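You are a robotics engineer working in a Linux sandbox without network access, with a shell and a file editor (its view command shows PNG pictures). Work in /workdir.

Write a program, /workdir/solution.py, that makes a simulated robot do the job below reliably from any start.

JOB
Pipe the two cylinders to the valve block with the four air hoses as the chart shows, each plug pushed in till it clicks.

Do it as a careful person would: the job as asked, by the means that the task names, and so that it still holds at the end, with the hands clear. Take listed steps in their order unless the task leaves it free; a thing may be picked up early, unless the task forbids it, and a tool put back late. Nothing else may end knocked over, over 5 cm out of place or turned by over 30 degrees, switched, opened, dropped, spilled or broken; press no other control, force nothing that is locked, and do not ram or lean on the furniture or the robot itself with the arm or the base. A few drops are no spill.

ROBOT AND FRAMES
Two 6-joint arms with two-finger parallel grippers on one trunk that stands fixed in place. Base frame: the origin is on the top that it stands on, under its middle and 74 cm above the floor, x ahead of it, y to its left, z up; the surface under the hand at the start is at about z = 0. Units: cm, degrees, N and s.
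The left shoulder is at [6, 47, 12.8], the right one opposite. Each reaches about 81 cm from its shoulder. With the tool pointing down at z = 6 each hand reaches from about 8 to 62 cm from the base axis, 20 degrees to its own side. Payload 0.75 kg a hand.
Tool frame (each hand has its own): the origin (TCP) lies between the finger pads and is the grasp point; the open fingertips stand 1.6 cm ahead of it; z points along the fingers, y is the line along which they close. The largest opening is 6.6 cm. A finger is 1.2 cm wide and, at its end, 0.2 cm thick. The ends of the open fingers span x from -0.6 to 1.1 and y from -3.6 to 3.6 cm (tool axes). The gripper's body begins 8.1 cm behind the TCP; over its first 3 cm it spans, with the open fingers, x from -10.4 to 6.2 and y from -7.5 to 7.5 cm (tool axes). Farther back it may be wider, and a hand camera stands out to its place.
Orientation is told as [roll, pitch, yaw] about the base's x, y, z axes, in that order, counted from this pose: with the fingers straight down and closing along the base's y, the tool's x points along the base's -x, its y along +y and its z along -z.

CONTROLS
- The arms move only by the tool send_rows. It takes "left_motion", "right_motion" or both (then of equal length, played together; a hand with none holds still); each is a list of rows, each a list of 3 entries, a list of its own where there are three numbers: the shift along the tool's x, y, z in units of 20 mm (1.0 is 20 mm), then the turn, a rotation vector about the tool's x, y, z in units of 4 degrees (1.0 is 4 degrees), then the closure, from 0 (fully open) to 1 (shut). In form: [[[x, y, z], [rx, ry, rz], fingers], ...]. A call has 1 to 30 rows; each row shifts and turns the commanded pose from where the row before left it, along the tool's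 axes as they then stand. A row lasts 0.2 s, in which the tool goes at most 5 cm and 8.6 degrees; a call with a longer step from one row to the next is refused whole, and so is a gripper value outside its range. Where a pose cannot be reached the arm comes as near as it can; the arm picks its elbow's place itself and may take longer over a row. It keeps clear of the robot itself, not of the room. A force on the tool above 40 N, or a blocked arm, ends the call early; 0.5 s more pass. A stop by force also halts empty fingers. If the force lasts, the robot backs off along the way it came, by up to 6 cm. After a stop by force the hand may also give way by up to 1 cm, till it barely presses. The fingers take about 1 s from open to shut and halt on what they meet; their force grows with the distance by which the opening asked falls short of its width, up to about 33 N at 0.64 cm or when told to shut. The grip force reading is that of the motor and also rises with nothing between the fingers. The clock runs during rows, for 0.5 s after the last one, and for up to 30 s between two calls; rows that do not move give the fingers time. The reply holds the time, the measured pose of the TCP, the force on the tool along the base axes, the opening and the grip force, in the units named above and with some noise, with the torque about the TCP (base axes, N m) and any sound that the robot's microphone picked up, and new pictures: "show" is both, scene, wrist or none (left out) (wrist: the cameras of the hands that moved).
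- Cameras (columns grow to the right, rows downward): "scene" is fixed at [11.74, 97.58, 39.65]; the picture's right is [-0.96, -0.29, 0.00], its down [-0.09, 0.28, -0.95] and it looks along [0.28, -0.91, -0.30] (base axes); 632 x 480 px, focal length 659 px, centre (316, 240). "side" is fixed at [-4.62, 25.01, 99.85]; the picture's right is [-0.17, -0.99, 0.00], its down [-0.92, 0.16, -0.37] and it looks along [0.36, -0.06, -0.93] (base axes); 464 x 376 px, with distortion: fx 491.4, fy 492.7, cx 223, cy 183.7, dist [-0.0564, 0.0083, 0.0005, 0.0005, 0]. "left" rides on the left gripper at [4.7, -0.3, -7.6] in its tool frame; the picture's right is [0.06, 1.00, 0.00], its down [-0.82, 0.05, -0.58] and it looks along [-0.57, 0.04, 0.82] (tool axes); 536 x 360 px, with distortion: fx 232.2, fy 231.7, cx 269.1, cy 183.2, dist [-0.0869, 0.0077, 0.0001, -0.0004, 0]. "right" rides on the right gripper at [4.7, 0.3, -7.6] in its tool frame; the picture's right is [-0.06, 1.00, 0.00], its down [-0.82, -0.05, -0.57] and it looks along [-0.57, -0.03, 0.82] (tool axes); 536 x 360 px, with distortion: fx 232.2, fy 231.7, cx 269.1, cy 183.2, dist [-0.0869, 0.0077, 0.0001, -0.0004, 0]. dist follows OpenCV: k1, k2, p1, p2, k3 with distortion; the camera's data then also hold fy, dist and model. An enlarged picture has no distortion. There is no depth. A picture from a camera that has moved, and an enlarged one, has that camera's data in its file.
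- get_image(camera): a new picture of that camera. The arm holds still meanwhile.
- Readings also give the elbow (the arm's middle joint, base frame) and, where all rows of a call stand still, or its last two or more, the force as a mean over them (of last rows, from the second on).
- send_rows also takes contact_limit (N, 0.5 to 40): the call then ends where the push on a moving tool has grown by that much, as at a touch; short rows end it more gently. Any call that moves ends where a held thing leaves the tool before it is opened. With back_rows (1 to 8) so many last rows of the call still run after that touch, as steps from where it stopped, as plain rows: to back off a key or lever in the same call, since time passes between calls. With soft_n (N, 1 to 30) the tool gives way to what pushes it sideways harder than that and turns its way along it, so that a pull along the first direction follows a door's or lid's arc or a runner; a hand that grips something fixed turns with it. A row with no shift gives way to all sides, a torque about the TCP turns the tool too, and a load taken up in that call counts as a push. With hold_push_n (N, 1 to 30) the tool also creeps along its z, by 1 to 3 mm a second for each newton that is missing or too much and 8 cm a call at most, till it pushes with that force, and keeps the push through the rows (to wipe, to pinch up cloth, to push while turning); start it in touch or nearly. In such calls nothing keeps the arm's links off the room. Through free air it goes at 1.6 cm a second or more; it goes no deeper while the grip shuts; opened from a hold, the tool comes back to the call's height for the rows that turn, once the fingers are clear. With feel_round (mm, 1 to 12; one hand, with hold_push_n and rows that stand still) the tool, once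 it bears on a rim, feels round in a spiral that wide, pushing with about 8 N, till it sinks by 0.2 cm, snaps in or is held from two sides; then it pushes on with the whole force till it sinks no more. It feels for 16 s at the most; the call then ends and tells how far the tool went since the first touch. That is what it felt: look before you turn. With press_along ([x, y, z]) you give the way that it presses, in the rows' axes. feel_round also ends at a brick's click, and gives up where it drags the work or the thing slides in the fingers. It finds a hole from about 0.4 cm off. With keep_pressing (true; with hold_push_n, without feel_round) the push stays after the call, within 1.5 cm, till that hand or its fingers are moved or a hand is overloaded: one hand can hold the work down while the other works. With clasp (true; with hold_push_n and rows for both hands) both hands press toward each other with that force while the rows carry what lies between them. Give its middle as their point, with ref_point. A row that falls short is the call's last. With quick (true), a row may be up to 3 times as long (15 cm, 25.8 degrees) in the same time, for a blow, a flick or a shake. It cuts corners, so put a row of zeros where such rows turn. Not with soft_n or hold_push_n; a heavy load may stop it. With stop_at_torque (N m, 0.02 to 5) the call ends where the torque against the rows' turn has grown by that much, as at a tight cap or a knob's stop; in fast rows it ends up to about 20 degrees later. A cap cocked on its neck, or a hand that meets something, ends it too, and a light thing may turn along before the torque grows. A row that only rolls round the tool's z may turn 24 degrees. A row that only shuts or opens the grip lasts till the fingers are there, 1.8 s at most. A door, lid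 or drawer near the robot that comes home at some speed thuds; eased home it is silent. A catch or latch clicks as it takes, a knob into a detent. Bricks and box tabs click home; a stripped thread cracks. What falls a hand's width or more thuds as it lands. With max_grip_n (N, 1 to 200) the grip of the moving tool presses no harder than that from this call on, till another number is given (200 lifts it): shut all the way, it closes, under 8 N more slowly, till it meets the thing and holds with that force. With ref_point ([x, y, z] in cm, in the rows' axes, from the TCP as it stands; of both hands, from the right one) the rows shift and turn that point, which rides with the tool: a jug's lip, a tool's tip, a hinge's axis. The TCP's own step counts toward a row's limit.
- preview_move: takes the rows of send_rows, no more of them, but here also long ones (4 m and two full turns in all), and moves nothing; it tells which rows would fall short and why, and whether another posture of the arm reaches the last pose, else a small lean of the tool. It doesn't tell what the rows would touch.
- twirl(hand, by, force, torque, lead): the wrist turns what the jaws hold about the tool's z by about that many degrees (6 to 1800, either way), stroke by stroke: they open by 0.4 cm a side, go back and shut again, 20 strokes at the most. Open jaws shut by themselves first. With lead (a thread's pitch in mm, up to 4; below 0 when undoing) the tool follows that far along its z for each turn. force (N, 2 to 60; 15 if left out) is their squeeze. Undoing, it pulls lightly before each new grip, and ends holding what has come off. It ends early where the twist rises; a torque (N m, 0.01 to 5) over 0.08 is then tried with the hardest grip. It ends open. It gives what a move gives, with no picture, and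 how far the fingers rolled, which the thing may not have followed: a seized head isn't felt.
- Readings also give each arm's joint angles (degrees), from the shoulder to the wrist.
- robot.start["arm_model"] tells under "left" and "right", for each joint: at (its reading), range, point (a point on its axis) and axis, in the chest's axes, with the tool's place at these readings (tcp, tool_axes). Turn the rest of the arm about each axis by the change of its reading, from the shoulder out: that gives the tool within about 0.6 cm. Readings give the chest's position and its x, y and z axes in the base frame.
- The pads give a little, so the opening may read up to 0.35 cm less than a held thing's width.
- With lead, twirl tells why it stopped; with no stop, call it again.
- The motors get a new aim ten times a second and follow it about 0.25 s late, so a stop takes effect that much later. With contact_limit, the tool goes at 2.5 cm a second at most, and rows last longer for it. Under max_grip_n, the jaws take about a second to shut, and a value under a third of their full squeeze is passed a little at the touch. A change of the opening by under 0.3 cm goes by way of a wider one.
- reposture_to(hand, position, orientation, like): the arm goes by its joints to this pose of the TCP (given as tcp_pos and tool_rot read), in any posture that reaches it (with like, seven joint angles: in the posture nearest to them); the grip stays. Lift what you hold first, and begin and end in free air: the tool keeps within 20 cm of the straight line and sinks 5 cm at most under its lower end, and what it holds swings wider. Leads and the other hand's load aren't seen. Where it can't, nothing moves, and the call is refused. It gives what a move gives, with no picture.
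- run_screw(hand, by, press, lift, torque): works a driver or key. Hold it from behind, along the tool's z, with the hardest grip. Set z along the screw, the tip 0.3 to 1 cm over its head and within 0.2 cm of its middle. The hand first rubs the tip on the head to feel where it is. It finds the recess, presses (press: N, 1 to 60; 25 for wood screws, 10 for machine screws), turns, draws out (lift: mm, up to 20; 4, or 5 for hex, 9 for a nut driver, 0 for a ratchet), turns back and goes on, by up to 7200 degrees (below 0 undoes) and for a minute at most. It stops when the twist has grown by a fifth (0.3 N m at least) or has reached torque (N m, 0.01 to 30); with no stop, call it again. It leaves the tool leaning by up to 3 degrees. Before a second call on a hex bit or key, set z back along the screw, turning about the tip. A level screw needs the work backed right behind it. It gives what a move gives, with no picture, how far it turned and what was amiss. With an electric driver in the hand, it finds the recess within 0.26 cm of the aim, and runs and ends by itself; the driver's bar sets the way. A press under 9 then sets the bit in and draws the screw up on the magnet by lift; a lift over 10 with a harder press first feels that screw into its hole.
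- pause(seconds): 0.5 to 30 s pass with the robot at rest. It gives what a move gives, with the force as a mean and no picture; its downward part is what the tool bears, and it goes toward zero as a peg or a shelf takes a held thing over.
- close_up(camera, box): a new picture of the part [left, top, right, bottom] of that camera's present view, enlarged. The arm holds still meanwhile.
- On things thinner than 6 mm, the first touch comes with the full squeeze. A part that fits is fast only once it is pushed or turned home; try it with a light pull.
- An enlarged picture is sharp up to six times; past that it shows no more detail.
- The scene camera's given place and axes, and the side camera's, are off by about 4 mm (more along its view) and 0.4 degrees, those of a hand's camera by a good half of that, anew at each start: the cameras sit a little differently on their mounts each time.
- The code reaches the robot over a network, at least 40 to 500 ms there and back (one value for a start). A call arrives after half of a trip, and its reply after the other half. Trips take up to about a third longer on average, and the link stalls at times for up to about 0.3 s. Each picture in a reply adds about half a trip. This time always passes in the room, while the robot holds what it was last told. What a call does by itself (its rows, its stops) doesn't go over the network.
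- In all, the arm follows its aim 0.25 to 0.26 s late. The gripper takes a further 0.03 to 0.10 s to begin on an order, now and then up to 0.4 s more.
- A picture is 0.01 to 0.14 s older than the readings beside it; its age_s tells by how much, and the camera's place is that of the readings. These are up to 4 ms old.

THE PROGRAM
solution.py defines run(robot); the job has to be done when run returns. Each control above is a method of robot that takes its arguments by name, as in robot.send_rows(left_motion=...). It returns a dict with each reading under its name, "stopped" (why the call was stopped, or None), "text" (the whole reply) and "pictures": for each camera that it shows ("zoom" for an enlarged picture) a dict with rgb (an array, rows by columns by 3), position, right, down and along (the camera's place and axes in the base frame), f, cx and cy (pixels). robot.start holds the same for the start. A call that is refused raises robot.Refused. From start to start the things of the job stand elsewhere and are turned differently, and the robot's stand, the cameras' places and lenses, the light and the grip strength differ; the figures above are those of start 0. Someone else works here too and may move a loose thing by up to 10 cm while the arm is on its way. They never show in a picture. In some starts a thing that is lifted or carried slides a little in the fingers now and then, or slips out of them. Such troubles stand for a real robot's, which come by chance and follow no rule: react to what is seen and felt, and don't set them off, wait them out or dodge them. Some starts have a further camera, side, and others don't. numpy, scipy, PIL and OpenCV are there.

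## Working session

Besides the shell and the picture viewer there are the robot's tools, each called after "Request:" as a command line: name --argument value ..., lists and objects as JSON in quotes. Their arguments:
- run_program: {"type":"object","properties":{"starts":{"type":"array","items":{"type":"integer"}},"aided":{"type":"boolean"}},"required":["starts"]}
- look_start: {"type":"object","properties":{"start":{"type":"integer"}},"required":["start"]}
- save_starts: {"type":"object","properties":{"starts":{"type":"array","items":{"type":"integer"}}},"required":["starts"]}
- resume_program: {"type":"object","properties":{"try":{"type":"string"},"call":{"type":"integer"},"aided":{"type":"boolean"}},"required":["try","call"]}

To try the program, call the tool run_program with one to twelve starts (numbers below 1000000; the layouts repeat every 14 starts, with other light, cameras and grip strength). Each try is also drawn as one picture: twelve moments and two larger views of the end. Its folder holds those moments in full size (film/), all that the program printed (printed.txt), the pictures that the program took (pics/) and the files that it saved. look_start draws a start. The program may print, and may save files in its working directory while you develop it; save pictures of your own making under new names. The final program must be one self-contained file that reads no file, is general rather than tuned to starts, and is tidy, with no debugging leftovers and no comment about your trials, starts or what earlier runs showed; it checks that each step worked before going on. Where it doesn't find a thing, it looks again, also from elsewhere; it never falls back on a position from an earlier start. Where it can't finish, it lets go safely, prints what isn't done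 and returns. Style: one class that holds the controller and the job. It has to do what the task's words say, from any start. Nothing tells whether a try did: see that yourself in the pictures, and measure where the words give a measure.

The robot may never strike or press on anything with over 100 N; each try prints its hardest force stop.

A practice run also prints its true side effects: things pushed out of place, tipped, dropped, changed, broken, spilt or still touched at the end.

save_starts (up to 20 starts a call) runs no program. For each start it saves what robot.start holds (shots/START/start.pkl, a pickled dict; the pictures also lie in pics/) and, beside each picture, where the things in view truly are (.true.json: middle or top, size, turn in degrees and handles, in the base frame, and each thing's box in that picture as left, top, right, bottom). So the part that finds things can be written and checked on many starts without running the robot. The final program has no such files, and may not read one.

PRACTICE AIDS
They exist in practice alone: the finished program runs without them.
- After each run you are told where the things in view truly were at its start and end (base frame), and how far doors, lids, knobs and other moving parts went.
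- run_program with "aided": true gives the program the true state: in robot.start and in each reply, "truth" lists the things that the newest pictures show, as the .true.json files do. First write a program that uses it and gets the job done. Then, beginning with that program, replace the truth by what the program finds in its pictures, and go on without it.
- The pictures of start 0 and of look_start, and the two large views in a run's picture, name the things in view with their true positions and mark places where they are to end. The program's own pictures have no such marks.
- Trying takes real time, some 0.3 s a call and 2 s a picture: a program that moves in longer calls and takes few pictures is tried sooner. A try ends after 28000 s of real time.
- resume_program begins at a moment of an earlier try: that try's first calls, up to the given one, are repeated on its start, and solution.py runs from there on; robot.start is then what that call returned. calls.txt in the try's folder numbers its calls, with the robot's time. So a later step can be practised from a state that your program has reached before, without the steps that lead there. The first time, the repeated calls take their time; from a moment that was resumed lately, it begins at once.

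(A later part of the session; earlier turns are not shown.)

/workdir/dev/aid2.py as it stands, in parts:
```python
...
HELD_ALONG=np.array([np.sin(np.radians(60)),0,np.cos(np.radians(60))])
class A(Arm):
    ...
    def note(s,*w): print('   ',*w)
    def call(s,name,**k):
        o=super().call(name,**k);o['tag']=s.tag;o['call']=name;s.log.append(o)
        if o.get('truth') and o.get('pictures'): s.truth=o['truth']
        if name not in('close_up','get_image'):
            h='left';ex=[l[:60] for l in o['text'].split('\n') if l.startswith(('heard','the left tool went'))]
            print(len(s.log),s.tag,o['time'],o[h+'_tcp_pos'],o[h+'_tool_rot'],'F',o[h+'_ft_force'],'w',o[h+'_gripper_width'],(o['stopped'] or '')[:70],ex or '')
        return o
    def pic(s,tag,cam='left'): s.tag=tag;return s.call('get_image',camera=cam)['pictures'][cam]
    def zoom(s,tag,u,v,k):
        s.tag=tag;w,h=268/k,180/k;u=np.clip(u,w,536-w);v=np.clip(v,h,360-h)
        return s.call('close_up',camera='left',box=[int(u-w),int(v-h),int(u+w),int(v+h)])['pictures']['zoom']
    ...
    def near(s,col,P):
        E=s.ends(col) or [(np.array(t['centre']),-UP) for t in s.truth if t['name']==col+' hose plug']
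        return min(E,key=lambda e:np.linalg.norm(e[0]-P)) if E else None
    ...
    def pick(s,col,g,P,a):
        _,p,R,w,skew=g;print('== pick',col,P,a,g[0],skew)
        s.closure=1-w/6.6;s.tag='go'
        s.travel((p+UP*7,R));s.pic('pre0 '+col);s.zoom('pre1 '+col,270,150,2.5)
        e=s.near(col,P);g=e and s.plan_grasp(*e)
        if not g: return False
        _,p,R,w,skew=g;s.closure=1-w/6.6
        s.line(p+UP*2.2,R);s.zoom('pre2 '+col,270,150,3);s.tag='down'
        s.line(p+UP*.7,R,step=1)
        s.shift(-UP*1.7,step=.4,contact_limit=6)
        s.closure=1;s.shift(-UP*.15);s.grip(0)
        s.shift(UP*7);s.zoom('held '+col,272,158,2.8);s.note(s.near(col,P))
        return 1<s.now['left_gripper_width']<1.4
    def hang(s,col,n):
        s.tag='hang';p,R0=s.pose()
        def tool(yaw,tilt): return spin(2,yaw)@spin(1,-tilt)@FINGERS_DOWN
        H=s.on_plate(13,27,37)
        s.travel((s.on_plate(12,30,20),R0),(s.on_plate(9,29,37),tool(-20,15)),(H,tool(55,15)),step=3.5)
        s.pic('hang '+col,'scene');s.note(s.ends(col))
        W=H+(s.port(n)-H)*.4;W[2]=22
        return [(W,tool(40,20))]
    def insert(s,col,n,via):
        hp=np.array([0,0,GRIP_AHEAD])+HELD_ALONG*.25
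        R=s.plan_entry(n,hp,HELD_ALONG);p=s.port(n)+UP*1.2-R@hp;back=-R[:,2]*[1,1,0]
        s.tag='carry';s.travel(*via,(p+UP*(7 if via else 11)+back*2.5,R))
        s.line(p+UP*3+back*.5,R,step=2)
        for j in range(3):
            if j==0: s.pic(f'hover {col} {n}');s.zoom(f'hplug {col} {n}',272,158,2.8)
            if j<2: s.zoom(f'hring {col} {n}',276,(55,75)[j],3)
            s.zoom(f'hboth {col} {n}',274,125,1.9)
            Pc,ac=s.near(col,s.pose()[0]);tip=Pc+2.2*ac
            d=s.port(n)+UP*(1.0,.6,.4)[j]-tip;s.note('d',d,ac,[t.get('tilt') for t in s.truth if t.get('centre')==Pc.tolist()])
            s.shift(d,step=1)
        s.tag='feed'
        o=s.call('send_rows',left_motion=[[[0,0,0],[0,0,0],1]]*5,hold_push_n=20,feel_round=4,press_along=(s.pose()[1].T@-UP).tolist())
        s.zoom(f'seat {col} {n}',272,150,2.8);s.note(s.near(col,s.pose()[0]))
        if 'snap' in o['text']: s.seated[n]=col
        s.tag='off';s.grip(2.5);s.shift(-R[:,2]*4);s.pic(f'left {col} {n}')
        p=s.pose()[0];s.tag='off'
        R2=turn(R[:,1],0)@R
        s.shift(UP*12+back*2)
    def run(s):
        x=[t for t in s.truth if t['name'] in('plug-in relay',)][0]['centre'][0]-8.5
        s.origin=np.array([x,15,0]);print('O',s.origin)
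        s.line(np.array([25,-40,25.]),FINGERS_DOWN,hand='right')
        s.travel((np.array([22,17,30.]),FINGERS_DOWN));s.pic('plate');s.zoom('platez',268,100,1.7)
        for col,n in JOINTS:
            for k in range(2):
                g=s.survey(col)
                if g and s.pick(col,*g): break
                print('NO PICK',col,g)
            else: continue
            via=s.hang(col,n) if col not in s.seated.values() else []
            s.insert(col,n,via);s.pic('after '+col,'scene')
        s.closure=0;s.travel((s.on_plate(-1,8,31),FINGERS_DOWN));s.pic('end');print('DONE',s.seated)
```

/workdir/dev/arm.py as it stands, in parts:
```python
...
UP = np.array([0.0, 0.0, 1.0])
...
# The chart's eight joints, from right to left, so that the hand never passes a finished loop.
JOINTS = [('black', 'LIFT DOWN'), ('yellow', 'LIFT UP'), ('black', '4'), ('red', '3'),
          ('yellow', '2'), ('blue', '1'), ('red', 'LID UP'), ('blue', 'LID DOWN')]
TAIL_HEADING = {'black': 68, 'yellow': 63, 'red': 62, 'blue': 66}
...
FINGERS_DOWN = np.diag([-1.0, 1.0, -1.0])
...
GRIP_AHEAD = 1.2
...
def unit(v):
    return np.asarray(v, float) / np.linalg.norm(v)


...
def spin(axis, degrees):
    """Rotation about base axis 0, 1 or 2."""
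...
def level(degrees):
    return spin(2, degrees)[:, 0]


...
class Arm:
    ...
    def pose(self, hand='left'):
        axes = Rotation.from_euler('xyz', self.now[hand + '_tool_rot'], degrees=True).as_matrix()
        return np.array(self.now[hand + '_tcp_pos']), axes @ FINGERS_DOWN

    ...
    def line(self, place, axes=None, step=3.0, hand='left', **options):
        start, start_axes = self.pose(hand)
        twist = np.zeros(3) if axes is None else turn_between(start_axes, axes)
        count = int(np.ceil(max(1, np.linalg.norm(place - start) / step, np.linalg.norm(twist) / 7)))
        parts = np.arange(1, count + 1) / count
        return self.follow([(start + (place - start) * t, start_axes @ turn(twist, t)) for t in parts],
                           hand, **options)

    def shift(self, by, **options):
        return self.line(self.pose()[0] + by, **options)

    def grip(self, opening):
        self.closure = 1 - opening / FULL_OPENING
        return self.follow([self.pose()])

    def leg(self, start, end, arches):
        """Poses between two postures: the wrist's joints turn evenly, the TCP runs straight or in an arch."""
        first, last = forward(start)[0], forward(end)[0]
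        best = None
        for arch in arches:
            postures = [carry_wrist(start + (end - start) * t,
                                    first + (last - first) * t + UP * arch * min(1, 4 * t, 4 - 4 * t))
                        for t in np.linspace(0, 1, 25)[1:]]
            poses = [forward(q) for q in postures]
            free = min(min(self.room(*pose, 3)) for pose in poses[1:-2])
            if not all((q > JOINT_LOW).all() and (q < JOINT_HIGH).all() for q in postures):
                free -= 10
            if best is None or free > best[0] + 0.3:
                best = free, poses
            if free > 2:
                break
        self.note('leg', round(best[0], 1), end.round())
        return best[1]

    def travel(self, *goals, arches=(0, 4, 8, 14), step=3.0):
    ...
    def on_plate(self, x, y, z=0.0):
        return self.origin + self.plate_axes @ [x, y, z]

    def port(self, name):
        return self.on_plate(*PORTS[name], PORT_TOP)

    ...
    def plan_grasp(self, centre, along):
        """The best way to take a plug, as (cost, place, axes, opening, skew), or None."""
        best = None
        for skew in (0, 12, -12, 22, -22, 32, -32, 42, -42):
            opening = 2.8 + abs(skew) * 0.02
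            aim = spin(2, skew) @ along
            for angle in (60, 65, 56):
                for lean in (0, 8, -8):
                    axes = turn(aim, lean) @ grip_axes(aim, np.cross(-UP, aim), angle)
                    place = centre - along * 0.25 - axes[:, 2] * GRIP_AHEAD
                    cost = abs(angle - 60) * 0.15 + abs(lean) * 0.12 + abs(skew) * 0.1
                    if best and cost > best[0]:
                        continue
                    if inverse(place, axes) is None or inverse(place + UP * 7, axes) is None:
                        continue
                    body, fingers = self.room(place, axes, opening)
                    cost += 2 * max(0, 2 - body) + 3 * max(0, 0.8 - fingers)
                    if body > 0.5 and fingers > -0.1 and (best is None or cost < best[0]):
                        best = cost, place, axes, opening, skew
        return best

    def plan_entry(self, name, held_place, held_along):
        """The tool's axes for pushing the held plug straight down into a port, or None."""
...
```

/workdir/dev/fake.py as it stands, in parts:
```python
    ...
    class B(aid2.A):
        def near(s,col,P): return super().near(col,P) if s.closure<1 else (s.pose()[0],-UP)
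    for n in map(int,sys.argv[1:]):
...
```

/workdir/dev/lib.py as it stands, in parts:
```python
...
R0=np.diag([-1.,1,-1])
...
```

```bash
cd /workdir; python - <<'E'
s=open('dev/arm.py').read()
s=s.replace("""('black', '4'), ('red', '3'),
          ('yellow', '2'), ('blue', '1'), ('red', 'LID UP')""","""('black', '4'), ('blue', '1'),
          ('red', '3'), ('yellow', '2'), ('red', 'LID UP')""")
s=s.replace("cost += 2 * max(0, 2 - body) + 3 * max(0, 0.8 - fingers)","cost += 3 * max(0, 1.4 - body) + 3 * max(0, 0.8 - fingers)").replace("centre - along * 0.25","centre - along * 0.15")
s=s.replace("""    def leg(self""",'''    def force(self):
        return np.array(self.now['left_ft_force'])

    def settle(self, place, tries=5):
        """Creeps onto a place. The force reading shows how far the command has run ahead of the tool."""
        for _ in range(tries):
            miss = place - self.pose()[0]
            if np.hypot(*miss[:2]) < 0.06 and abs(miss[2]) < 0.12 and np.hypot(*self.force()[:2]) < 2.5:
                break
            self.shift(miss * 1.1 + self.force() * [0.06, 0.06, 0], step=1.0)

    def leg(self''')
open('dev/arm.py','w').write(s)
s=open('dev/aid2.py').read()
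s=s.replace("o['call']=name;","o['call']=name;o['args']=k;")
a=s.index("    def hang(");b=s.index("    def run(")
s=s[:a]+'''    def hang(s,col,n):
        s.tag='hang';p,R0=s.pose()
        def tool(yaw,tilt): return spin(2,yaw)@spin(1,-tilt)@FINGERS_DOWN
        H=s.on_plate(8,30,37) if n=='1' else s.on_plate(16,26,37)
        s.travel((s.on_plate(13,30,20),R0),(H+[-3,2,0],tool(-20,18)),(H,tool(45,22)),step=3.5)
        W=s.port(n)+level({'1':68,'LIFT DOWN':52}.get(n,44))*16;W[2]=22
        return [(W,tool(40,22))]
    def push(s,aim,rim):
        f0=s.force()[2];trace=[]
        for k in range(16):
            p=s.pose()[0];f=s.force();depth=rim-p[2]
            if f[2]>(5 if depth<.3 else 24): break
            d=(aim-p)*[1,1,0]+f*[.04,.04,0]-UP*(.25 if depth<.3 else .4)
            o=s.shift(d)
            if 'snap' in o['text']: s.shift(-UP*.2);return 'snap'
        return 'rim' if depth<.3 else 'stuck'
    def insert(s,col,n,via):
        hp=np.array([0,0,GRIP_AHEAD])+HELD_ALONG*.15
        R=s.plan_entry(n,hp,HELD_ALONG);p=s.port(n)+UP*1.2-R@hp;back=-R[:,2]*[1,1,0]
        s.tag='carry';s.travel(*via,(p+UP*(7 if via else 11)+back*2.5,R))
        s.line(p+UP*2.6+back*.5,R,step=2)
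        for j in range(2):
            if j==0: s.pic(f'hover {col} {n}')
            s.zoom(f'hplug {col} {n}',272,158,2.8);s.zoom(f'hring {col} {n}',276,(58,88)[j],3)
            tr=s.truth;s.truth=s.log[-2]['truth']
            Pc,ac=s.near(col,s.pose()[0]);tip=Pc+2.2*ac
            d=s.port(n)-tip;s.note('d',d,ac,[t.get('tilt') for t in s.truth if t.get('centre')==Pc.tolist()])
            assert np.linalg.norm(d)<6
            aim=s.pose()[0]+d;s.tag='settle';s.settle(aim+UP*(.5,.25)[j],(2,5)[j])
        s.tag='push';r=s.push(aim,aim[2]);s.note('RESULT',col,n,r)
        if r=='rim':
            s.tag='feel'
            o=s.call('send_rows',left_motion=[[[0,0,0],[0,0,0],1]]*5,hold_push_n=7,feel_round=4,press_along=(s.pose()[1].T@-UP).tolist())
            s.tag='push';r='snap' if 'snap' in o['text'] else s.push(s.pose()[0],aim[2]);s.note('RESULT',r)
        if r=='stuck':
            s.zoom(f'stuck {col} {n}',272,150,2.8);s.note(s.near(col,s.pose()[0]));s.tag='rock'
            b=unit(back);l=np.cross(UP,b)
            for d in(b,-2*b,b+l,-2*l):
                if 'snap' in s.shift(d*.6)['text']: r='snap';break
            s.note('RESULT',r)
        s.tag='ease';s.shift(s.force()*.06)
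        s.zoom(f'seat {col} {n}',272,150,2.8);s.note(s.near(col,s.pose()[0]))
        if r=='snap': s.seated[n]=col
        s.tag='off';s.grip(2.5);s.shift(-R[:,2]*4);s.pic(f'left {col} {n}');s.tag='off'
        s.shift(UP*12+back*2)
'''+s[b:]
s=s.replace(";s.pic('after '+col,'scene')","")
s=s.replace("s.shift(-UP*1.7,step=.4,contact_limit=6)","s.shift(-UP*1.7,step=.4,contact_limit=7)")
open('dev/aid2.py','w').write(s)
E
cat > solution.py <<'E'
import sys; sys.path.insert(0,'/workdir/dev')
from aid2 import *
def run(robot):
    c=A(robot)
    try: c.run()
    finally: pickle.dump(c.log,open('log.pkl','wb'))
E
cd dev; sed -i "s/else (s.pose()\[0\],-UP)/else (s.pose()[0]+s.pose()[1][:,2]*1.2,-UP)/" fake.py; for n in 1 7 13; do python fake.py $n 2>&1| grep -E "leg -|leg [01]\.|UNRE|JUMP|NO |no far|cpu|Error|line" | cut -c1-150 | head; done
```

```text
    leg 1.3 [  88.    3.  126. -103.   24.  119.]
  File "/workdir/dev/fake.py", line 33, in <module>
    t=time.time();B(Fake(n)).run();print('cpu',time.time()-t)
  File "/workdir/dev/aid2.py", line 109, in run
  File "/workdir/dev/aid2.py", line 57, in hang
  File "/workdir/dev/arm.py", line 215, in travel
  File "/workdir/dev/arm.py", line 193, in leg
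  File "/workdir/dev/arm.py", line 65, in forward
TypeError: 'NoneType' object is not subscriptable
JUMP [ 64.   46.7  16.3   0.2 117.9  63.8] [ 62.91  32.08  42.93   0.07 105.86  62.64]
    leg 1.8 [ 86.  17. 105. -76.  51. 110.]
cpu 4.546319484710693
cpu 4.275569915771484
```

Request:
run_program --starts '[1,10]' --aided true

```text
start 1: the program crashed; ended at 200 s after 152 calls; force stops 0; side effects: al blue hose a is still touched; picture: runs/011_start1/film.png
truly, at the start (base frame, cm): blue air hose middle [36.3, 7.5, 0.4]; blue hose plug middle [35.4, 28.4, 0.6], turned 0.0 degrees; blue hose plug middle [36.6, -13.5, 0.6], turned 180.0 degrees; yellow air hose middle [32.0, 5.7, 0.3]; yellow hose plug middle [31.3, 26.7, 0.6], turned 2.0 degrees; yellow hose plug middle [32.4, -15.3, 0.6], turned -179.0 degrees; red air hose middle [41.6, 14.4, 0.3]; red hose plug middle [41.7, 35.4, 0.6], turned 0.0 degrees; red hose plug middle [41.4, -6.5, 0.6], turned 180.0 degrees; black air hose middle [37.3, 21.3, 0.3]; black hose plug middle [40.5, 41.7, 0.7], turned 179.0 degrees; black hose plug middle [33.6, 0.9, 0.7], turned 178.0 degrees; leaflet middle [52.2, -63.0, 13.3], turned -90.0 degrees; plug-in relay middle [26.8, -37.2, 2.0], turned -90.0 degrees; main board middle [38.8, -30.0, 2.5], turned -90.0 degrees; relay unit chassis middle [25.3, -56.0, 4.1], turned -90.0 degrees
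truly, at the end (base frame, cm): blue air hose middle [35.2, 14.6, 2.0]; blue hose plug middle [35.2, 34.8, 6.9], turned 169.0 degrees; blue hose plug middle [36.4, -6.0, 0.7], turned 4.0 degrees; yellow air hose middle [29.0, 6.6, 4.5]; yellow hose plug middle [17.5, -1.4, 5.9], turned -58.0 degrees; yellow hose plug middle [36.6, 24.2, 0.7], turned -7.0 degrees; red air hose middle [41.6, 14.4, 0.3]; red hose plug middle [41.7, 35.4, 0.6], turned 0.0 degrees; red hose plug middle [41.4, -6.5, 0.6], turned 180.0 degrees; black air hose middle [27.6, 4.1, 9.8]; black hose plug middle [23.9, -1.4, 5.9], turned -57.0 degrees; black hose plug middle [18.3, 9.7, 5.9], turned 111.0 degrees; plug-in relay middle [26.8, -37.2, 2.0], turned -90.0 degrees; power converter middle [20.8, -37.2, 1.8], turned -90.0 degrees; plug-in relay middle [26.8, -32.4, 2.0], turned -90.0 degrees; logic card middle [20.8, -32.4, 2.3], turned -90.0 degrees
14, 20.1] [-1.8, -61.8, -24.7] F [1.0, -0.9, -2.8] w 2.57  
    leg 6.9 [ 24. -16.  95.  -0. 101.  24.]
139 go 186.3 [30.14, 36.1, 28.9] [-1.2, 0.4, 0.0] F [-2.0, 1.3, -3.4] w 6.58  
    black [([5.6, -1.4, 5.9], [-0.5, 0.2, -0.8]), ([0.0, 9.7, 5.9], [0.0, -0.0, -1.0])]
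    yellow [([-0.8, -1.4, 5.9], [0.0, -0.0, -1.0]), ([17.9, 24.1, 0.7], [0.2, 1.0, 0.0])]
    red [([23.4, 35.4, 0.6], [0.0, 1.0, 0.0]), ([23.1, -6.5, 0.6], [0.0, -1.0, 0.0])]
    blue [([16.7, 34.4, 0.7], [0.0, 1.0, 0.0]), ([18.1, -7.5, 0.7], [0.0, -1.0, 0.0])]
== pick blue [35.  34.4  0.7] [0. 1. 0.] 0.0 0
    leg 7.6 [ 39.  11. 110. -23.  80. -43.]
142 go 191.1 [35.09, 33.52, 9.27] [0.3, 29.7, -89.4] F [-0.3, 0.1, 2.1] w 2.77  
145 pre1 blue 192.9 [34.99, 33.64, 3.9] [-0.4, 29.9, -90.4] F [0.0, -0.6, 2.2] w 2.77  
147 down 194.4 [35.02, 33.68, 2.43] [-0.2, 30.0, -90.4] F [1.4, -0.3, 1.5] w 2.77  
148 down 196.2 [35.07, 33.62, 1.4] [-0.2, 30.1, -90.7] F [0.1, -0.9, 2.8] w 2.77 stopped in row 5 (left hand): the force on the tool changed by as much 
149 down 197.7 [35.01, 33.67, 1.43] [-0.2, 30.3, -90.3] F [0.1, 0.2, 1.3] w 1.15  
150 down 198.7 [35.01, 33.68, 1.43] [-0.2, 30.3, -90.3] F [0.2, -1.1, 1.3] w 1.15  
151 down 200.0 [34.7, 33.92, 7.53] [-1.3, 31.2, -90.7] F [0.2, 0.1, -3.3] w 1.15  
    (array([35.2, 34.8,  6.9]), array([0., 1., 0.]))
    leg 6.7 [ 26. -13. 115. -27.  93. -62.]
Traceback (most recent call last):
  File "solution.py", line 5, in run
    try: c.run()
         ~~~~~^^
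  File "/workdir/dev/aid2.py", line 109, in run
    via=s.hang(col,n) if col not in s.seated.values() else []
        ~~~~~~^^^^^^^
  File "/workdir/dev/aid2.py", line 57, in hang
    s.travel((s.on_plate(13,30,20),R0),(H+[-3,2,0],tool(-20,18)),(H,tool(45,22)),step=3.5)
    ~~~~~~~~^^^^^^^^^^^^^^^^^^^^^^^^^^^^^^^^^^^^^^^^^^^^^^^^^^^^^^^^^^^^^^^^^^^^^^^^^^^^^^
  File "/workdir/dev/arm.py", line 215, in travel
    path += self.leg(posture, end, arches)
            ~~~~~~~~^^^^^^^^^^^^^^^^^^^^^^
  File "/workdir/dev/arm.py", line 193, in leg
    first, last = forward(start)[0], forward(end)[0]
                                     ~~~~~~~^^^^^
  File "/workdir/dev/arm.py", line 65, in forward
    base = spin(2, -q[0])
                    ~^^^
TypeError: 'NoneType' object is not subscriptable

start 10: the program ran to its end; ended at 469 s after 336 calls; force stops 0; side effects: none; picture: runs/011_start10/film.png
truly, at the start (base frame, cm): blue air hose middle [47.8, 4.8, 0.3]; blue hose plug middle [47.9, 25.8, 0.6], turned 179.0 degrees; blue hose plug middle [47.9, -16.2, 0.6], turned 0.0 degrees; yellow air hose middle [42.2, 22.7, 0.3]; yellow hose plug middle [47.0, 43.0, 0.6], turned -11.0 degrees; yellow hose plug middle [39.3, 2.1, 0.6], turned -178.0 degrees; red air hose middle [52.8, 20.4, 0.4]; red hose plug middle [55.3, 41.1, 0.7], turned 176.0 degrees; red hose plug middle [50.8, -0.2, 0.7], turned -4.0 degrees; black air hose middle [42.8, 23.6, 0.3]; black hose plug middle [41.9, 44.5, 0.6], turned 180.0 degrees; black hose plug middle [44.3, 2.7, 0.6], turned -4.0 degrees; red fuse middle [30.8, -22.8, 1.9], turned -90.0 degrees; plug-in relay middle [36.8, -22.8, 2.0], turned -90.0 degrees; terminal plug middle [24.8, -26.0, 1.7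], turned -90.0 degrees; yellow fuse middle [30.8, -27.6, 1.9], turned -90.0 degrees
truly, at the end (base frame, cm): blue air hose middle [36.9, 30.9, 2.4]; blue hose plug middle [27.0, 23.2, 4.4], turned 32.0 degrees; blue hose plug middle [42.2, 19.8, 0.7], turned -22.0 degrees; yellow air hose middle [37.7, 5.2, 3.5]; yellow hose plug middle [27.5, -1.4, 6.0], turned -46.0 degrees; yellow hose plug middle [46.7, 21.4, 0.7], turned -26.0 degrees; red air hose middle [36.4, 6.5, 2.4]; red hose plug middle [26.2, 6.6, 3.8], turned -104.0 degrees; red hose plug middle [39.9, 21.7, 0.7], turned -166.0 degrees; black air hose middle [33.3, -1.1, 4.0]; black hose plug middle [33.9, -1.6, 5.9], turned -47.0 degrees; black hose plug middle [20.4, 3.8, 1.1], turned -179.0 degrees; power converter middle [30.8, -37.2, 1.8], turned -90.0 degrees; terminal plug middle [24.8, -34.0, 1.7], turned -90.0 degrees; logic card middle [30.8, -32.4, 2.3], turned -90.0 degrees; plug-in relay middle [36.8, -37.2, 2.0], turned -90.0 degrees
2.51, 3.88] [0.4, 30.0, 75.3] F [0.3, 0.2, 1.3] w 2.84  
315 down 443.8 [44.71, 22.5, 3.4] [-1.7, 30.8, 75.9] F [4.1, 1.3, 10.7] w 2.73  
316 down 445.2 [44.54, 22.52, 2.26] [-1.1, 30.7, 75.9] F [-1.4, 0.3, -2.1] w 2.8 stopped in row 4 (left hand): the force on the tool changed by as much 
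317 down 446.6 [44.59, 22.49, 2.29] [-1.5, 30.7, 75.4] F [2.5, -0.8, -1.2] w 2.41  
318 down 447.5 [44.59, 22.49, 2.29] [-1.5, 30.7, 75.4] F [2.1, -0.5, -0.7] w 2.41  
319 down 448.8 [44.33, 22.63, 8.5] [-0.4, 30.7, 76.2] F [0.5, -0.3, -4.1] w 2.41  
    (array([43.2, 21.9,  7. ]), array([-0.21, -0.98,  0.05]))
NO PICK blue ((0.0, array([43.99, 22.53,  1.64]), array([[-0.22, -0.97, -0.13],
       [-0.84,  0.25, -0.48],
       [ 0.5 ,  0.  , -0.87]]), 2.8, 0), array([43.8, 21.8,  0.6]), array([-0.25, -0.97,  0.  ]))
    leg 8.3 [ 18.   1.  76.  -0. 102.  18.]
321 go 452.6 [40.21, 36.07, 29.35] [-0.4, -0.2, 0.7] F [1.0, -1.2, -1.8] w 6.59  
    black [([5.6, -1.6, 5.9], [-0.9, 0.5, -0.1]), ([-7.9, 3.8, 1.1], [-0.3, 0.9, -0.4])]
    yellow [([-0.8, -1.4, 6.0], [0.0, -0.1, -1.0]), ([18.5, 21.4, 0.7], [0.5, 0.9, -0.1])]
    red [([-2.1, 6.5, 3.9], [-0.3, -0.3, -0.9]), ([12.8, 21.3, 0.7], [-0.2, 1.0, 0.0])]
    blue [([-1.4, 23.1, 4.4], [0.5, -0.9, 0.1]), ([14.5, 19.7, 0.7], [-0.3, -1.0, 0.1])]
== pick blue [42.8 19.7  0.7] [-0.25 -0.97  0.05] 0.0 0
    leg 7.6 [22. 20. 96. 37. 64. 81.]
324 go 456.6 [43.44, 20.67, 9.79] [-2.1, 32.6, 73.4] F [0.2, -0.2, 1.3] w 2.78  
327 pre1 blue 458.4 [42.99, 20.31, 3.83] [0.3, 32.8, 75.6] F [0.7, 0.8, 1.5] w 2.78  
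329 down 459.8 [42.8, 20.28, 2.5] [-0.2, 32.8, 74.8] F [1.1, 0.8, 2.1] w 2.78  
330 down 461.1 [42.82, 20.31, 2.31] [0.2, 33.1, 75.2] F [-0.2, 0.0, 0.9] w 2.78 stopped in row 3 (left hand): the force on the tool changed by as much 
331 down 462.4 [42.71, 20.33, 2.33] [0.5, 33.2, 75.5] F [-0.9, 0.1, 1.0] w 2.36  
332 down 463.3 [42.72, 20.35, 2.33] [0.5, 33.2, 75.5] F [1.5, -2.4, 3.0] w 2.42  
333 down 464.6 [42.49, 20.51, 8.22] [2.2, 32.9, 76.3] F [0.4, -0.7, -3.0] w 0.01  
    (array([42.2, 19.8,  0.7]), array([-0.36, -0.93,  0.05]))
NO PICK blue ((0.0, array([43.  , 20.48,  1.7 ]), array([[-0.21, -0.97, -0.14],
       [-0.81,  0.25, -0.53],
       [ 0.54, -0.  , -0.84]]), 2.8, 0), array([42.8, 19.7,  0.7]), array([-0.25, -0.97,  0.05]))
    leg 6.1 [ 48.  -5.  80.  -0. 105.  48.]
335 held blue 468.4 [26.93, 22.82, 30.91] [0.3, -1.0, 0.5] F [0.8, -1.1, -1.4] w 6.61  
DONE {'LIFT DOWN': 'black', 'LIFT UP': 'yellow', '4': 'black'}
```

```bash
cd /workdir; for r in 011_start1 011_start10; do echo $r; grep -E " (push|feel|rock|settle|ease) |RESULT|   d |== |NO P|^    \(array|pop|heard" runs/$r/printed.txt | sed 's/array//g; s/\] \[[-0-9., ]*\] F/] F/' | cut -c1-125 | head -$([ $r = 011_start1 ] && echo 48 || echo 150); done
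```

```text
011_start1
== pick black [40.5 41.7  0.7] [0. 1. 0.] 2.16 -12
    (([40.8, 42.1,  7. ]), ([0.21, 0.98, 0.  ]))
    d [ 1.51  1.59 -2.7 ] [ 0.04 -0.04 -1.  ] [4]
25 settle 37.5 [24.06, 0.87, 7.87] F [0.2, -0.7, 2.1] w 1.12  
26 settle 38.4 [24.06, 0.94, 7.76] F [0.1, 1.8, 0.2] w 1.12  
    d [ 0.01 -0.11 -0.1 ] [ 0.04 -0.04 -1.  ] [4]
29 settle 40.1 [24.04, 1.01, 7.72] F [-0.2, -0.6, -0.8] w 1.12  
30 settle 41.0 [24.04, 1.0, 7.71] F [-1.0, 3.3, -1.1] w 1.12  
31 settle 42.0 [24.04, 1.04, 7.67] F [-0.8, 1.1, -0.4] w 1.12  
32 settle 42.9 [24.07, 0.86, 7.81] F [0.7, 0.9, -1.5] w 1.12  
33 push 43.9 [24.06, 0.82, 7.87] F [1.4, 2.4, 0.0] w 1.12  
34 push 44.8 [24.07, 0.68, 8.03] F [-0.7, 0.9, 0.4] w 1.12  
35 push 45.7 [24.08, 0.61, 8.07] F [0.4, -1.6, 1.9] w 1.12  
36 push 46.6 [24.02, 0.78, 7.86] F [-0.1, -0.1, 1.6] w 1.12  
37 push 47.5 [24.02, 0.79, 7.64] F [0.0, -0.2, 1.4] w 1.12  
38 push 48.5 [24.1, 0.82, 7.51] F [-0.7, 0.7, 3.8] w 1.12  
39 push 49.4 [24.12, 0.81, 7.39] F [-1.0, 1.5, 4.0] w 1.12  
40 push 50.4 [24.13, 0.86, 7.34] F [-0.5, 1.2, 6.1] w 1.12  
41 push 51.3 [24.14, 0.86, 7.18] F [-0.3, 1.0, 7.9] w 1.12  
42 push 52.2 [24.2, 0.82, 7.07] F [-0.8, 3.6, 10.4] w 1.12  
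43 push 53.1 [24.21, 0.86, 6.96] F [0.6, 0.3, 11.1] w 1.12  
44 push 54.1 [24.22, 0.83, 6.56] F [2.8, -2.7, 10.8] w 1.12  ['heard: snap']
45 push 55.0 [24.2, 0.86, 6.48] F [1.1, -0.2, 13.2] w 1.12  
    RESULT black LIFT DOWN snap
46 ease 56.0 [24.16, 0.87, 6.47] F [5.2, -8.9, 4.6] w 1.12  
    (([23.8, -1.3,  5.9]), ([ 0.03, -0.03, -1.  ]))
== pick yellow [31.3 26.7  0.6] [-0.05  1.    0.  ] 0.0 0
    (([31.4, 27.2,  7. ]), ([0.  , 1.  , 0.05]))
    d [ 1.8   0.79 -2.2 ] [ 0.   -0.04 -1.  ] [3]
72 settle 94.9 [18.78, 0.64, 8.16] F [0.3, 0.2, 1.7] w 1.15  
73 settle 95.8 [18.65, 0.87, 7.86] F [0.9, -0.9, -0.1] w 1.15  
    d [-0.2  -0.21 -0.1 ] [ 0.   -0.04 -1.  ] [2]
76 settle 97.5 [18.54, 0.94, 7.8] F [-0.4, 2.4, 0.1] w 1.15  
77 settle 98.4 [18.41, 0.74, 7.91] F [0.6, 3.4, -1.2] w 1.15  
78 settle 99.4 [18.41, 0.73, 7.93] F [0.3, 0.3, -1.0] w 1.15  
79 settle 100.3 [18.37, 0.73, 7.89] F [0.2, 0.0, -2.1] w 1.15  
80 settle 101.2 [18.35, 0.76, 7.84] F [-0.7, 0.2, -3.0] w 1.15  
81 push 102.2 [18.31, 0.6, 7.97] F [-0.6, 2.3, -0.1] w 1.15  
82 push 103.2 [18.47, 0.54, 8.12] F [0.1, -0.6, 2.4] w 1.15  
83 push 104.1 [18.5, 0.47, 8.18] F [-0.4, 0.1, 2.6] w 1.15  
84 push 105.0 [18.53, 0.63, 7.94] F [0.9, -0.6, 2.6] w 1.15  
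85 push 106.0 [18.45, 0.6, 7.74] F [0.2, -0.5, 2.5] w 1.15  
86 push 106.9 [18.47, 0.63, 7.66] F [-0.2, -0.3, 2.6] w 1.15  
87 push 107.9 [18.48, 0.62, 7.5] F [-1.4, 2.1, 5.9] w 1.15  
    RESULT yellow LIFT UP rim
88 feel 117.0 [18.52, 0.73, 6.98] F [1.3, -0.7, 0.0] w 1.15 stopped in row 5 (left hand): it sank and bears again, or is held
89 push 118.0 [18.55, 0.7, 6.98] F [-1.7, 7.2, 6.4] w 1.15  
90 push 118.9 [18.56, 0.73, 6.97] F [0.1, 1.7, 5.0] w 1.15  
011_start10
== pick black [41.9 44.5  0.6] [0. 1. 0.] 0.0 0
    (([41.6, 44.9,  6.8]), ([0., 1., 0.]))
    d [ 4.64  1.9  -1.53] [-0.16  0.   -0.99] [7]
25 settle 37.2 [37.43, 1.19, 9.36] F [0.0, 0.9, 1.2] w 1.17  
26 settle 38.1 [37.2, 1.17, 9.21] F [0.3, -0.8, 0.3] w 1.17  
    d [-0.17 -0.2  -0.12] [-0.15  0.   -0.99] [8]
29 settle 39.5 [36.85, 1.12, 9.12] F [-0.6, 1.9, 0.7] w 1.17  
30 settle 40.4 [36.83, 1.19, 9.04] F [-0.8, 2.0, -0.6] w 1.17  
31 settle 41.3 [36.91, 0.94, 9.29] F [-1.9, 3.2, -1.1] w 1.17  
32 settle 42.2 [37.08, 1.06, 9.29] F [-0.1, -1.4, -0.9] w 1.17  
33 settle 43.1 [37.07, 1.07, 9.29] F [-1.1, 1.4, -0.5] w 1.17  
34 push 44.0 [37.08, 1.07, 9.29] F [0.3, 0.9, -0.8] w 1.17  
35 push 44.9 [37.07, 0.99, 9.36] F [-1.1, 1.5, 1.7] w 1.17  
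36 push 45.7 [37.01, 0.91, 9.33] F [-0.2, 0.9, 0.9] w 1.17  
37 push 46.6 [37.0, 0.84, 9.23] F [0.1, 0.4, 1.8] w 1.17  
38 push 47.5 [36.96, 0.88, 9.08] F [1.2, -1.3, 2.0] w 1.17  
39 push 48.4 [36.96, 0.83, 8.98] F [-0.2, -0.9, 3.4] w 1.17  
40 push 49.3 [36.96, 0.84, 8.92] F [-0.2, -0.4, 4.6] w 1.17  
41 push 50.2 [36.97, 0.83, 8.88] F [1.0, -0.8, 5.7] w 1.17  
    RESULT black LIFT DOWN rim
42 feel 63.1 [36.69, 0.97, 8.28] F [1.3, -1.5, -0.8] w 1.17 stopped in row 5 (left hand): it sank and bears again, or is held
    RESULT snap
43 ease 64.0 [36.69, 0.96, 8.27] F [-1.7, 2.4, -0.5] w 1.17  
    (([34. , -1.4,  5.9]), ([-0.05, -0.05, -1.  ]))
== pick yellow [48.3 45.9  0.7] [0.2  0.98 0.  ] 0.0 0
    (([48.3, 46.1,  6.9]), ([0.25, 0.97, 0.05]))
    d [ 4.53  2.   -1.52] [-0.15  0.   -0.99] [8]
69 settle 100.6 [30.27, 0.65, 8.83] F [-0.8, -4.5, 0.2] w 1.15  
70 settle 101.5 [30.5, 0.81, 8.75] F [0.9, -9.4, -2.6] w 1.15  
    d [ 0.04 -0.01  0.07] [-0.16  0.05 -0.99] [9]
73 settle 103.0 [30.61, 0.76, 8.92] F [0.4, 1.4, -1.4] w 1.15  
74 settle 103.9 [31.11, 0.97, 9.0] F [0.4, -2.4, -3.6] w 1.15  
75 settle 104.8 [30.67, 0.95, 9.04] F [-0.2, 1.5, -2.4] w 1.15  
76 settle 105.7 [30.51, 0.82, 9.17] F [0.0, 0.2, -1.9] w 1.15  
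77 push 106.5 [30.52, 0.78, 9.22] F [0.5, 1.1, -1.6] w 1.15  
78 push 107.4 [30.54, 0.72, 9.35] F [-1.2, -0.6, -0.3] w 1.15  
79 push 108.3 [30.57, 0.65, 9.43] F [0.5, -0.6, 0.8] w 1.15  
80 push 109.2 [30.59, 0.63, 9.46] F [-0.5, -0.1, 1.1] w 1.15  
81 push 110.1 [30.53, 0.85, 9.18] F [0.3, -0.8, 1.3] w 1.15  
82 push 111.0 [30.56, 0.86, 9.02] F [-0.7, -0.1, 2.3] w 1.15  
83 push 111.9 [30.52, 0.82, 8.76] F [-1.7, 3.7, 3.4] w 1.15  
84 push 112.8 [30.53, 0.82, 8.72] F [-0.9, 2.2, 4.5] w 1.15  
85 push 113.7 [30.5, 0.83, 8.68] F [-2.4, 3.1, 5.1] w 1.15  
    RESULT yellow LIFT UP rim
86 feel 130.6 [30.05, 1.05, 7.89] F [-0.7, -6.1, 7.8] w 1.15  ['the left tool went since the first touch: [-0.57, 0.35, -0.8'
    RESULT snap
87 ease 131.4 [30.0, 1.05, 7.81] F [-1.4, -3.3, 4.1] w 1.15  
    (([27.4, -1.3,  5.9]), ([ 0.05, -0.1 , -0.99]))
== pick black [42.1 28.7  0.7] [-0.1   0.99  0.  ] 0.0 0
    (([41.6, 29. ,  6.7]), ([-0.1,  1. ,  0. ]))
    d [ 4.01  1.9  -0.5 ] [-0.05  0.   -1.  ] [4]
112 settle 160.8 [30.1, 11.13, 9.18] F [-4.2, -4.5, -1.7] w 1.15  
113 settle 161.9 [31.83, 12.36, 9.89] F [0.6, -3.8, -2.9] w 1.15  
    d [-0.66 -0.71 -0.63] [-0.16  0.05 -0.99] [10]
116 settle 163.6 [31.28, 11.85, 9.91] F [-0.3, 3.2, 0.8] w 1.15  
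117 settle 164.4 [31.21, 11.76, 9.57] F [-0.6, 2.8, 1.9] w 1.15  
118 settle 165.3 [31.11, 11.67, 9.59] F [0.3, 1.3, 1.5] w 1.15  
119 settle 166.2 [31.14, 11.58, 9.58] F [-0.6, -0.4, 0.7] w 1.15  
120 settle 167.1 [31.11, 11.59, 9.54] F [1.1, -0.3, 1.9] w 1.15  
121 push 168.0 [31.22, 11.6, 9.31] F [-0.7, 0.2, 3.0] w 1.15  
122 push 168.9 [31.21, 11.6, 9.17] F [-2.2, 1.4, 3.5] w 1.15  
123 push 169.8 [31.22, 11.64, 9.14] F [1.3, -3.1, 3.8] w 1.15  
124 push 170.7 [31.23, 11.6, 9.06] F [-0.7, 3.3, 8.6] w 1.15  
    RESULT black 4 rim
125 feel 187.0 [30.64, 11.91, 8.5] F [-0.6, -1.2, 0.5] w 1.14 stopped in row 5 (left hand): it sank and bears again, or is he
126 push 187.9 [30.64, 11.91, 8.51] F [-2.4, 4.4, 4.6] w 1.14  
127 push 188.8 [30.75, 11.86, 8.53] F [-3.0, 2.9, 8.4] w 1.14  
128 push 189.7 [30.74, 11.89, 8.48] F [-0.3, 2.3, 9.0] w 1.14  ['heard: snap']
129 push 190.6 [30.74, 11.88, 8.41] F [-0.6, 3.3, 12.7] w 1.14  
    RESULT snap
130 ease 191.5 [30.67, 11.94, 8.39] F [6.9, -8.9, -0.9] w 1.15  
    (([28.2,  9.8,  5.9]), ([ 0.  , -0.05, -1.  ]))
== pick blue [47.9 25.8  0.6] [0. 1. 0.] 0.0 0
    (([47.7, 26.1,  6.5]), ([0., 1., 0.]))
    d [4.33 1.5  0.38] [-0.15  0.   -0.99] [7]
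156 settle 227.7 [31.05, 22.49, 9.34] F [-0.5, 0.4, -2.6] w 1.19  
157 settle 228.6 [31.43, 22.7, 9.96] F [-0.6, -0.8, -4.3] w 1.19  
    d [ 0.15 -0.82 -0.66] [-0.34  0.15 -0.93] [23]
160 settle 230.3 [31.54, 21.88, 9.91] F [-2.1, 2.3, 0.8] w 1.19  
161 settle 231.2 [31.57, 21.69, 9.72] F [-1.3, 1.0, 1.3] w 1.18  
162 settle 232.2 [31.57, 21.67, 9.75] F [0.0, 0.1, 1.3] w 1.18  
163 settle 233.0 [31.52, 21.85, 9.56] F [-0.7, 0.7, 2.0] w 1.18  
164 settle 233.9 [31.55, 21.92, 9.53] F [-0.4, -0.8, 1.0] w 1.18  
165 push 234.8 [31.61, 21.86, 9.36] F [-1.3, 0.7, 3.1] w 1.18  
166 push 235.7 [31.61, 21.9, 9.27] F [-0.5, 0.1, 5.1] w 1.18  
    RESULT blue 1 rim
167 feel 252.8 [31.94, 21.58, 8.7] F [-5.5, 4.3, 8.8] w 1.18  ['the left tool went since the first touch: [0.3, -0.23, -0.63'
168 push 253.7 [32.02, 21.54, 8.68] F [-4.0, 1.9, 9.8] w 1.18  
169 push 254.6 [32.01, 21.57, 8.73] F [-0.6, -1.1, 11.4] w 1.18  
170 push 255.5 [32.11, 21.51, 8.67] F [0.2, 0.6, 15.1] w 1.18  
171 push 256.4 [32.18, 21.49, 8.63] F [2.6, -3.4, 18.4] w 1.18  
172 push 257.3 [32.24, 21.49, 8.57] F [3.6, -2.4, 19.3] w 1.18  
173 push 258.2 [32.32, 21.43, 8.45] F [5.1, -3.0, 21.7] w 1.18  
174 push 259.1 [32.38, 21.43, 8.35] F [8.4, -5.2, 24.3] w 1.18  
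    RESULT stuck
    (([29.6, 19.8,  5.9]), ([-0.65,  0.3 , -0.7 ]))
176 rock 260.3 [32.3, 21.55, 8.37] F [18.2, -11.9, 18.0] w 1.2  
177 rock 261.1 [32.38, 21.31, 8.11] F [3.5, -1.3, 23.1] w 1.2  
178 rock 262.1 [32.39, 21.39, 8.06] F [14.4, -6.1, 19.1] w 1.17  
179 rock 262.9 [32.44, 21.3, 8.07] F [12.5, -14.5, 14.4] w 1.17  
    RESULT stuck
180 ease 263.8 [32.5, 21.12, 7.87] F [0.9, -0.5, 15.4] w 1.17  
    (([29.8, 19.6,  5.7]), ([-0.71,  0.35, -0.61]))
== pick red [55.2 41.1  0.7] [0.1 1.  0. ] 6.51129566881181 -42
    (([56.2, 41.5,  6.4]), ([0.6, 0.8, 0. ]))
NO PICK red ((np.float64(6.51129566881181), ([54.64, 40.65,  1.73]), ([[ 0.59,  0.67,  0.45],
== pick red [54.6 42.8  0.8] [ 0.41  0.91 -0.05] 2.5829713063821664 -12
    (([54.9, 42.7,  6.5]), ([0.53, 0.84, 0.11]))
    d [ 5.26  1.88 -0.65] [-0.34  0.1  -0.93] [22]
221 settle 322.9 [31.71, 14.85, 9.26] F [-2.3, -1.7, 0.7] w 1.18  
222 settle 323.9 [31.85, 15.17, 9.81] F [1.5, -2.9, -2.6] w 1.18  
    d [-0.21 -0.24 -0.47] [-0.36  0.15 -0.92] [24]
225 settle 325.3 [31.73, 15.16, 9.83] F [-0.2, 2.6, 0.8] w 1.18  
226 settle 326.2 [31.66, 15.09, 9.69] F [-0.3, 1.8, 1.5] w 1.18  
227 settle 327.1 [31.62, 15.03, 9.52] F [-0.9, 2.0, 0.9] w 1.18  
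228 settle 328.0 [31.5, 14.95, 9.51] F [-1.8, 3.2, 1.1] w 1.18  
229 settle 328.9 [31.51, 14.94, 9.52] F [0.4, 0.1, -0.2] w 1.18  
230 push 329.8 [31.54, 14.85, 9.52] F [-1.6, 2.0, 2.3] w 1.18  
231 push 330.7 [31.65, 14.9, 9.4] F [-1.2, -0.5, 2.2] w 1.19  
232 push 331.6 [31.64, 14.92, 9.28] F [-0.8, 0.6, 4.6] w 1.18  
233 push 332.5 [31.69, 14.89, 9.25] F [-0.3, 1.2, 6.1] w 1.18  
    RESULT red 3 rim
234 feel 349.4 [31.32, 14.93, 8.86] F [2.0, -2.3, 4.7] w 1.19  ['the left tool went since the first touch: [-0.34, 0.06, -0.4
235 push 350.2 [31.34, 14.9, 8.87] F [-2.8, 4.3, 11.9] w 1.19  
236 push 351.1 [31.37, 14.91, 8.89] F [-0.7, 1.7, 14.5] w 1.19  
237 push 352.0 [31.4, 14.95, 8.89] F [-2.5, 3.7, 17.8] w 1.19  
238 push 352.9 [31.43, 14.97, 8.88] F [-0.4, 3.7, 20.3] w 1.19  
239 push 353.8 [31.45, 14.98, 8.88] F [-0.5, 3.3, 24.2] w 1.19  
    RESULT stuck
    (([28.9, 12.9,  6.2]), ([-0.3 ,  0.1 , -0.95]))
241 rock 355.0 [31.35, 15.08, 8.89] F [8.1, -4.0, 18.6] w 1.19  
242 rock 355.9 [31.55, 14.81, 8.56] F [-4.2, 6.6, 24.5] w 1.19  
243 rock 356.8 [31.57, 14.88, 8.52] F [3.4, 2.5, 19.6] w 1.18  
244 rock 357.7 [31.59, 14.91, 8.56] F [5.5, -10.3, 15.0] w 1.18  
    RESULT stuck
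245 ease 358.5 [31.5, 14.89, 8.5] F [2.7, -3.4, 10.7] w 1.18  
    (([29. , 13. ,  6.2]), ([-0.31,  0.16, -0.94]))
== pick yellow [45.6 24.6  0.7] [0.21 0.98 0.  ] 0.0 0
    (([45.5, 24.3,  0.7]), ([0.2 , 0.98, 0.  ]))
NO PICK yellow ((0.0, ([45.45, 23.87,  1.74]), ([[ 0.18,  0.98,  0.1 ],
== pick yellow [45.6 24.3  0.7] [0.24 0.97 0.  ] 0.0 0
    (([45.5, 24. ,  0.6]), ([0.21, 0.98, 0.  ]))
NO PICK yellow ((0.0, ([45.42, 23.57,  1.74]), ([[ 0.21,  0.97,  0.12],
== pick red [42.1 21.2  0.7] [0. 1. 0.] 0.0 0
282 go 406.7 [43.33, 21.7, 10.2] F [-3.7, 9.3, 5.5] w 2.8  ['heard: pop']
    (([41.9, 21.1,  0.7]), ([0., 1., 0.]))
NO PICK red ((0.0, ([42.1 , 20.45,  1.74]), ([[ 0.  ,  1.  ,  0.  ],
== pick red [41.9 21.1  0.7] [0. 1. 0.] 0.0 0
    (([41.9, 21.2,  0.7]), ([-0.05,  1.  ,  0.  ]))
NO PICK red ((0.0, ([41.9 , 20.35,  1.74]), ([[ 0.  ,  1.  ,  0.  ],
```

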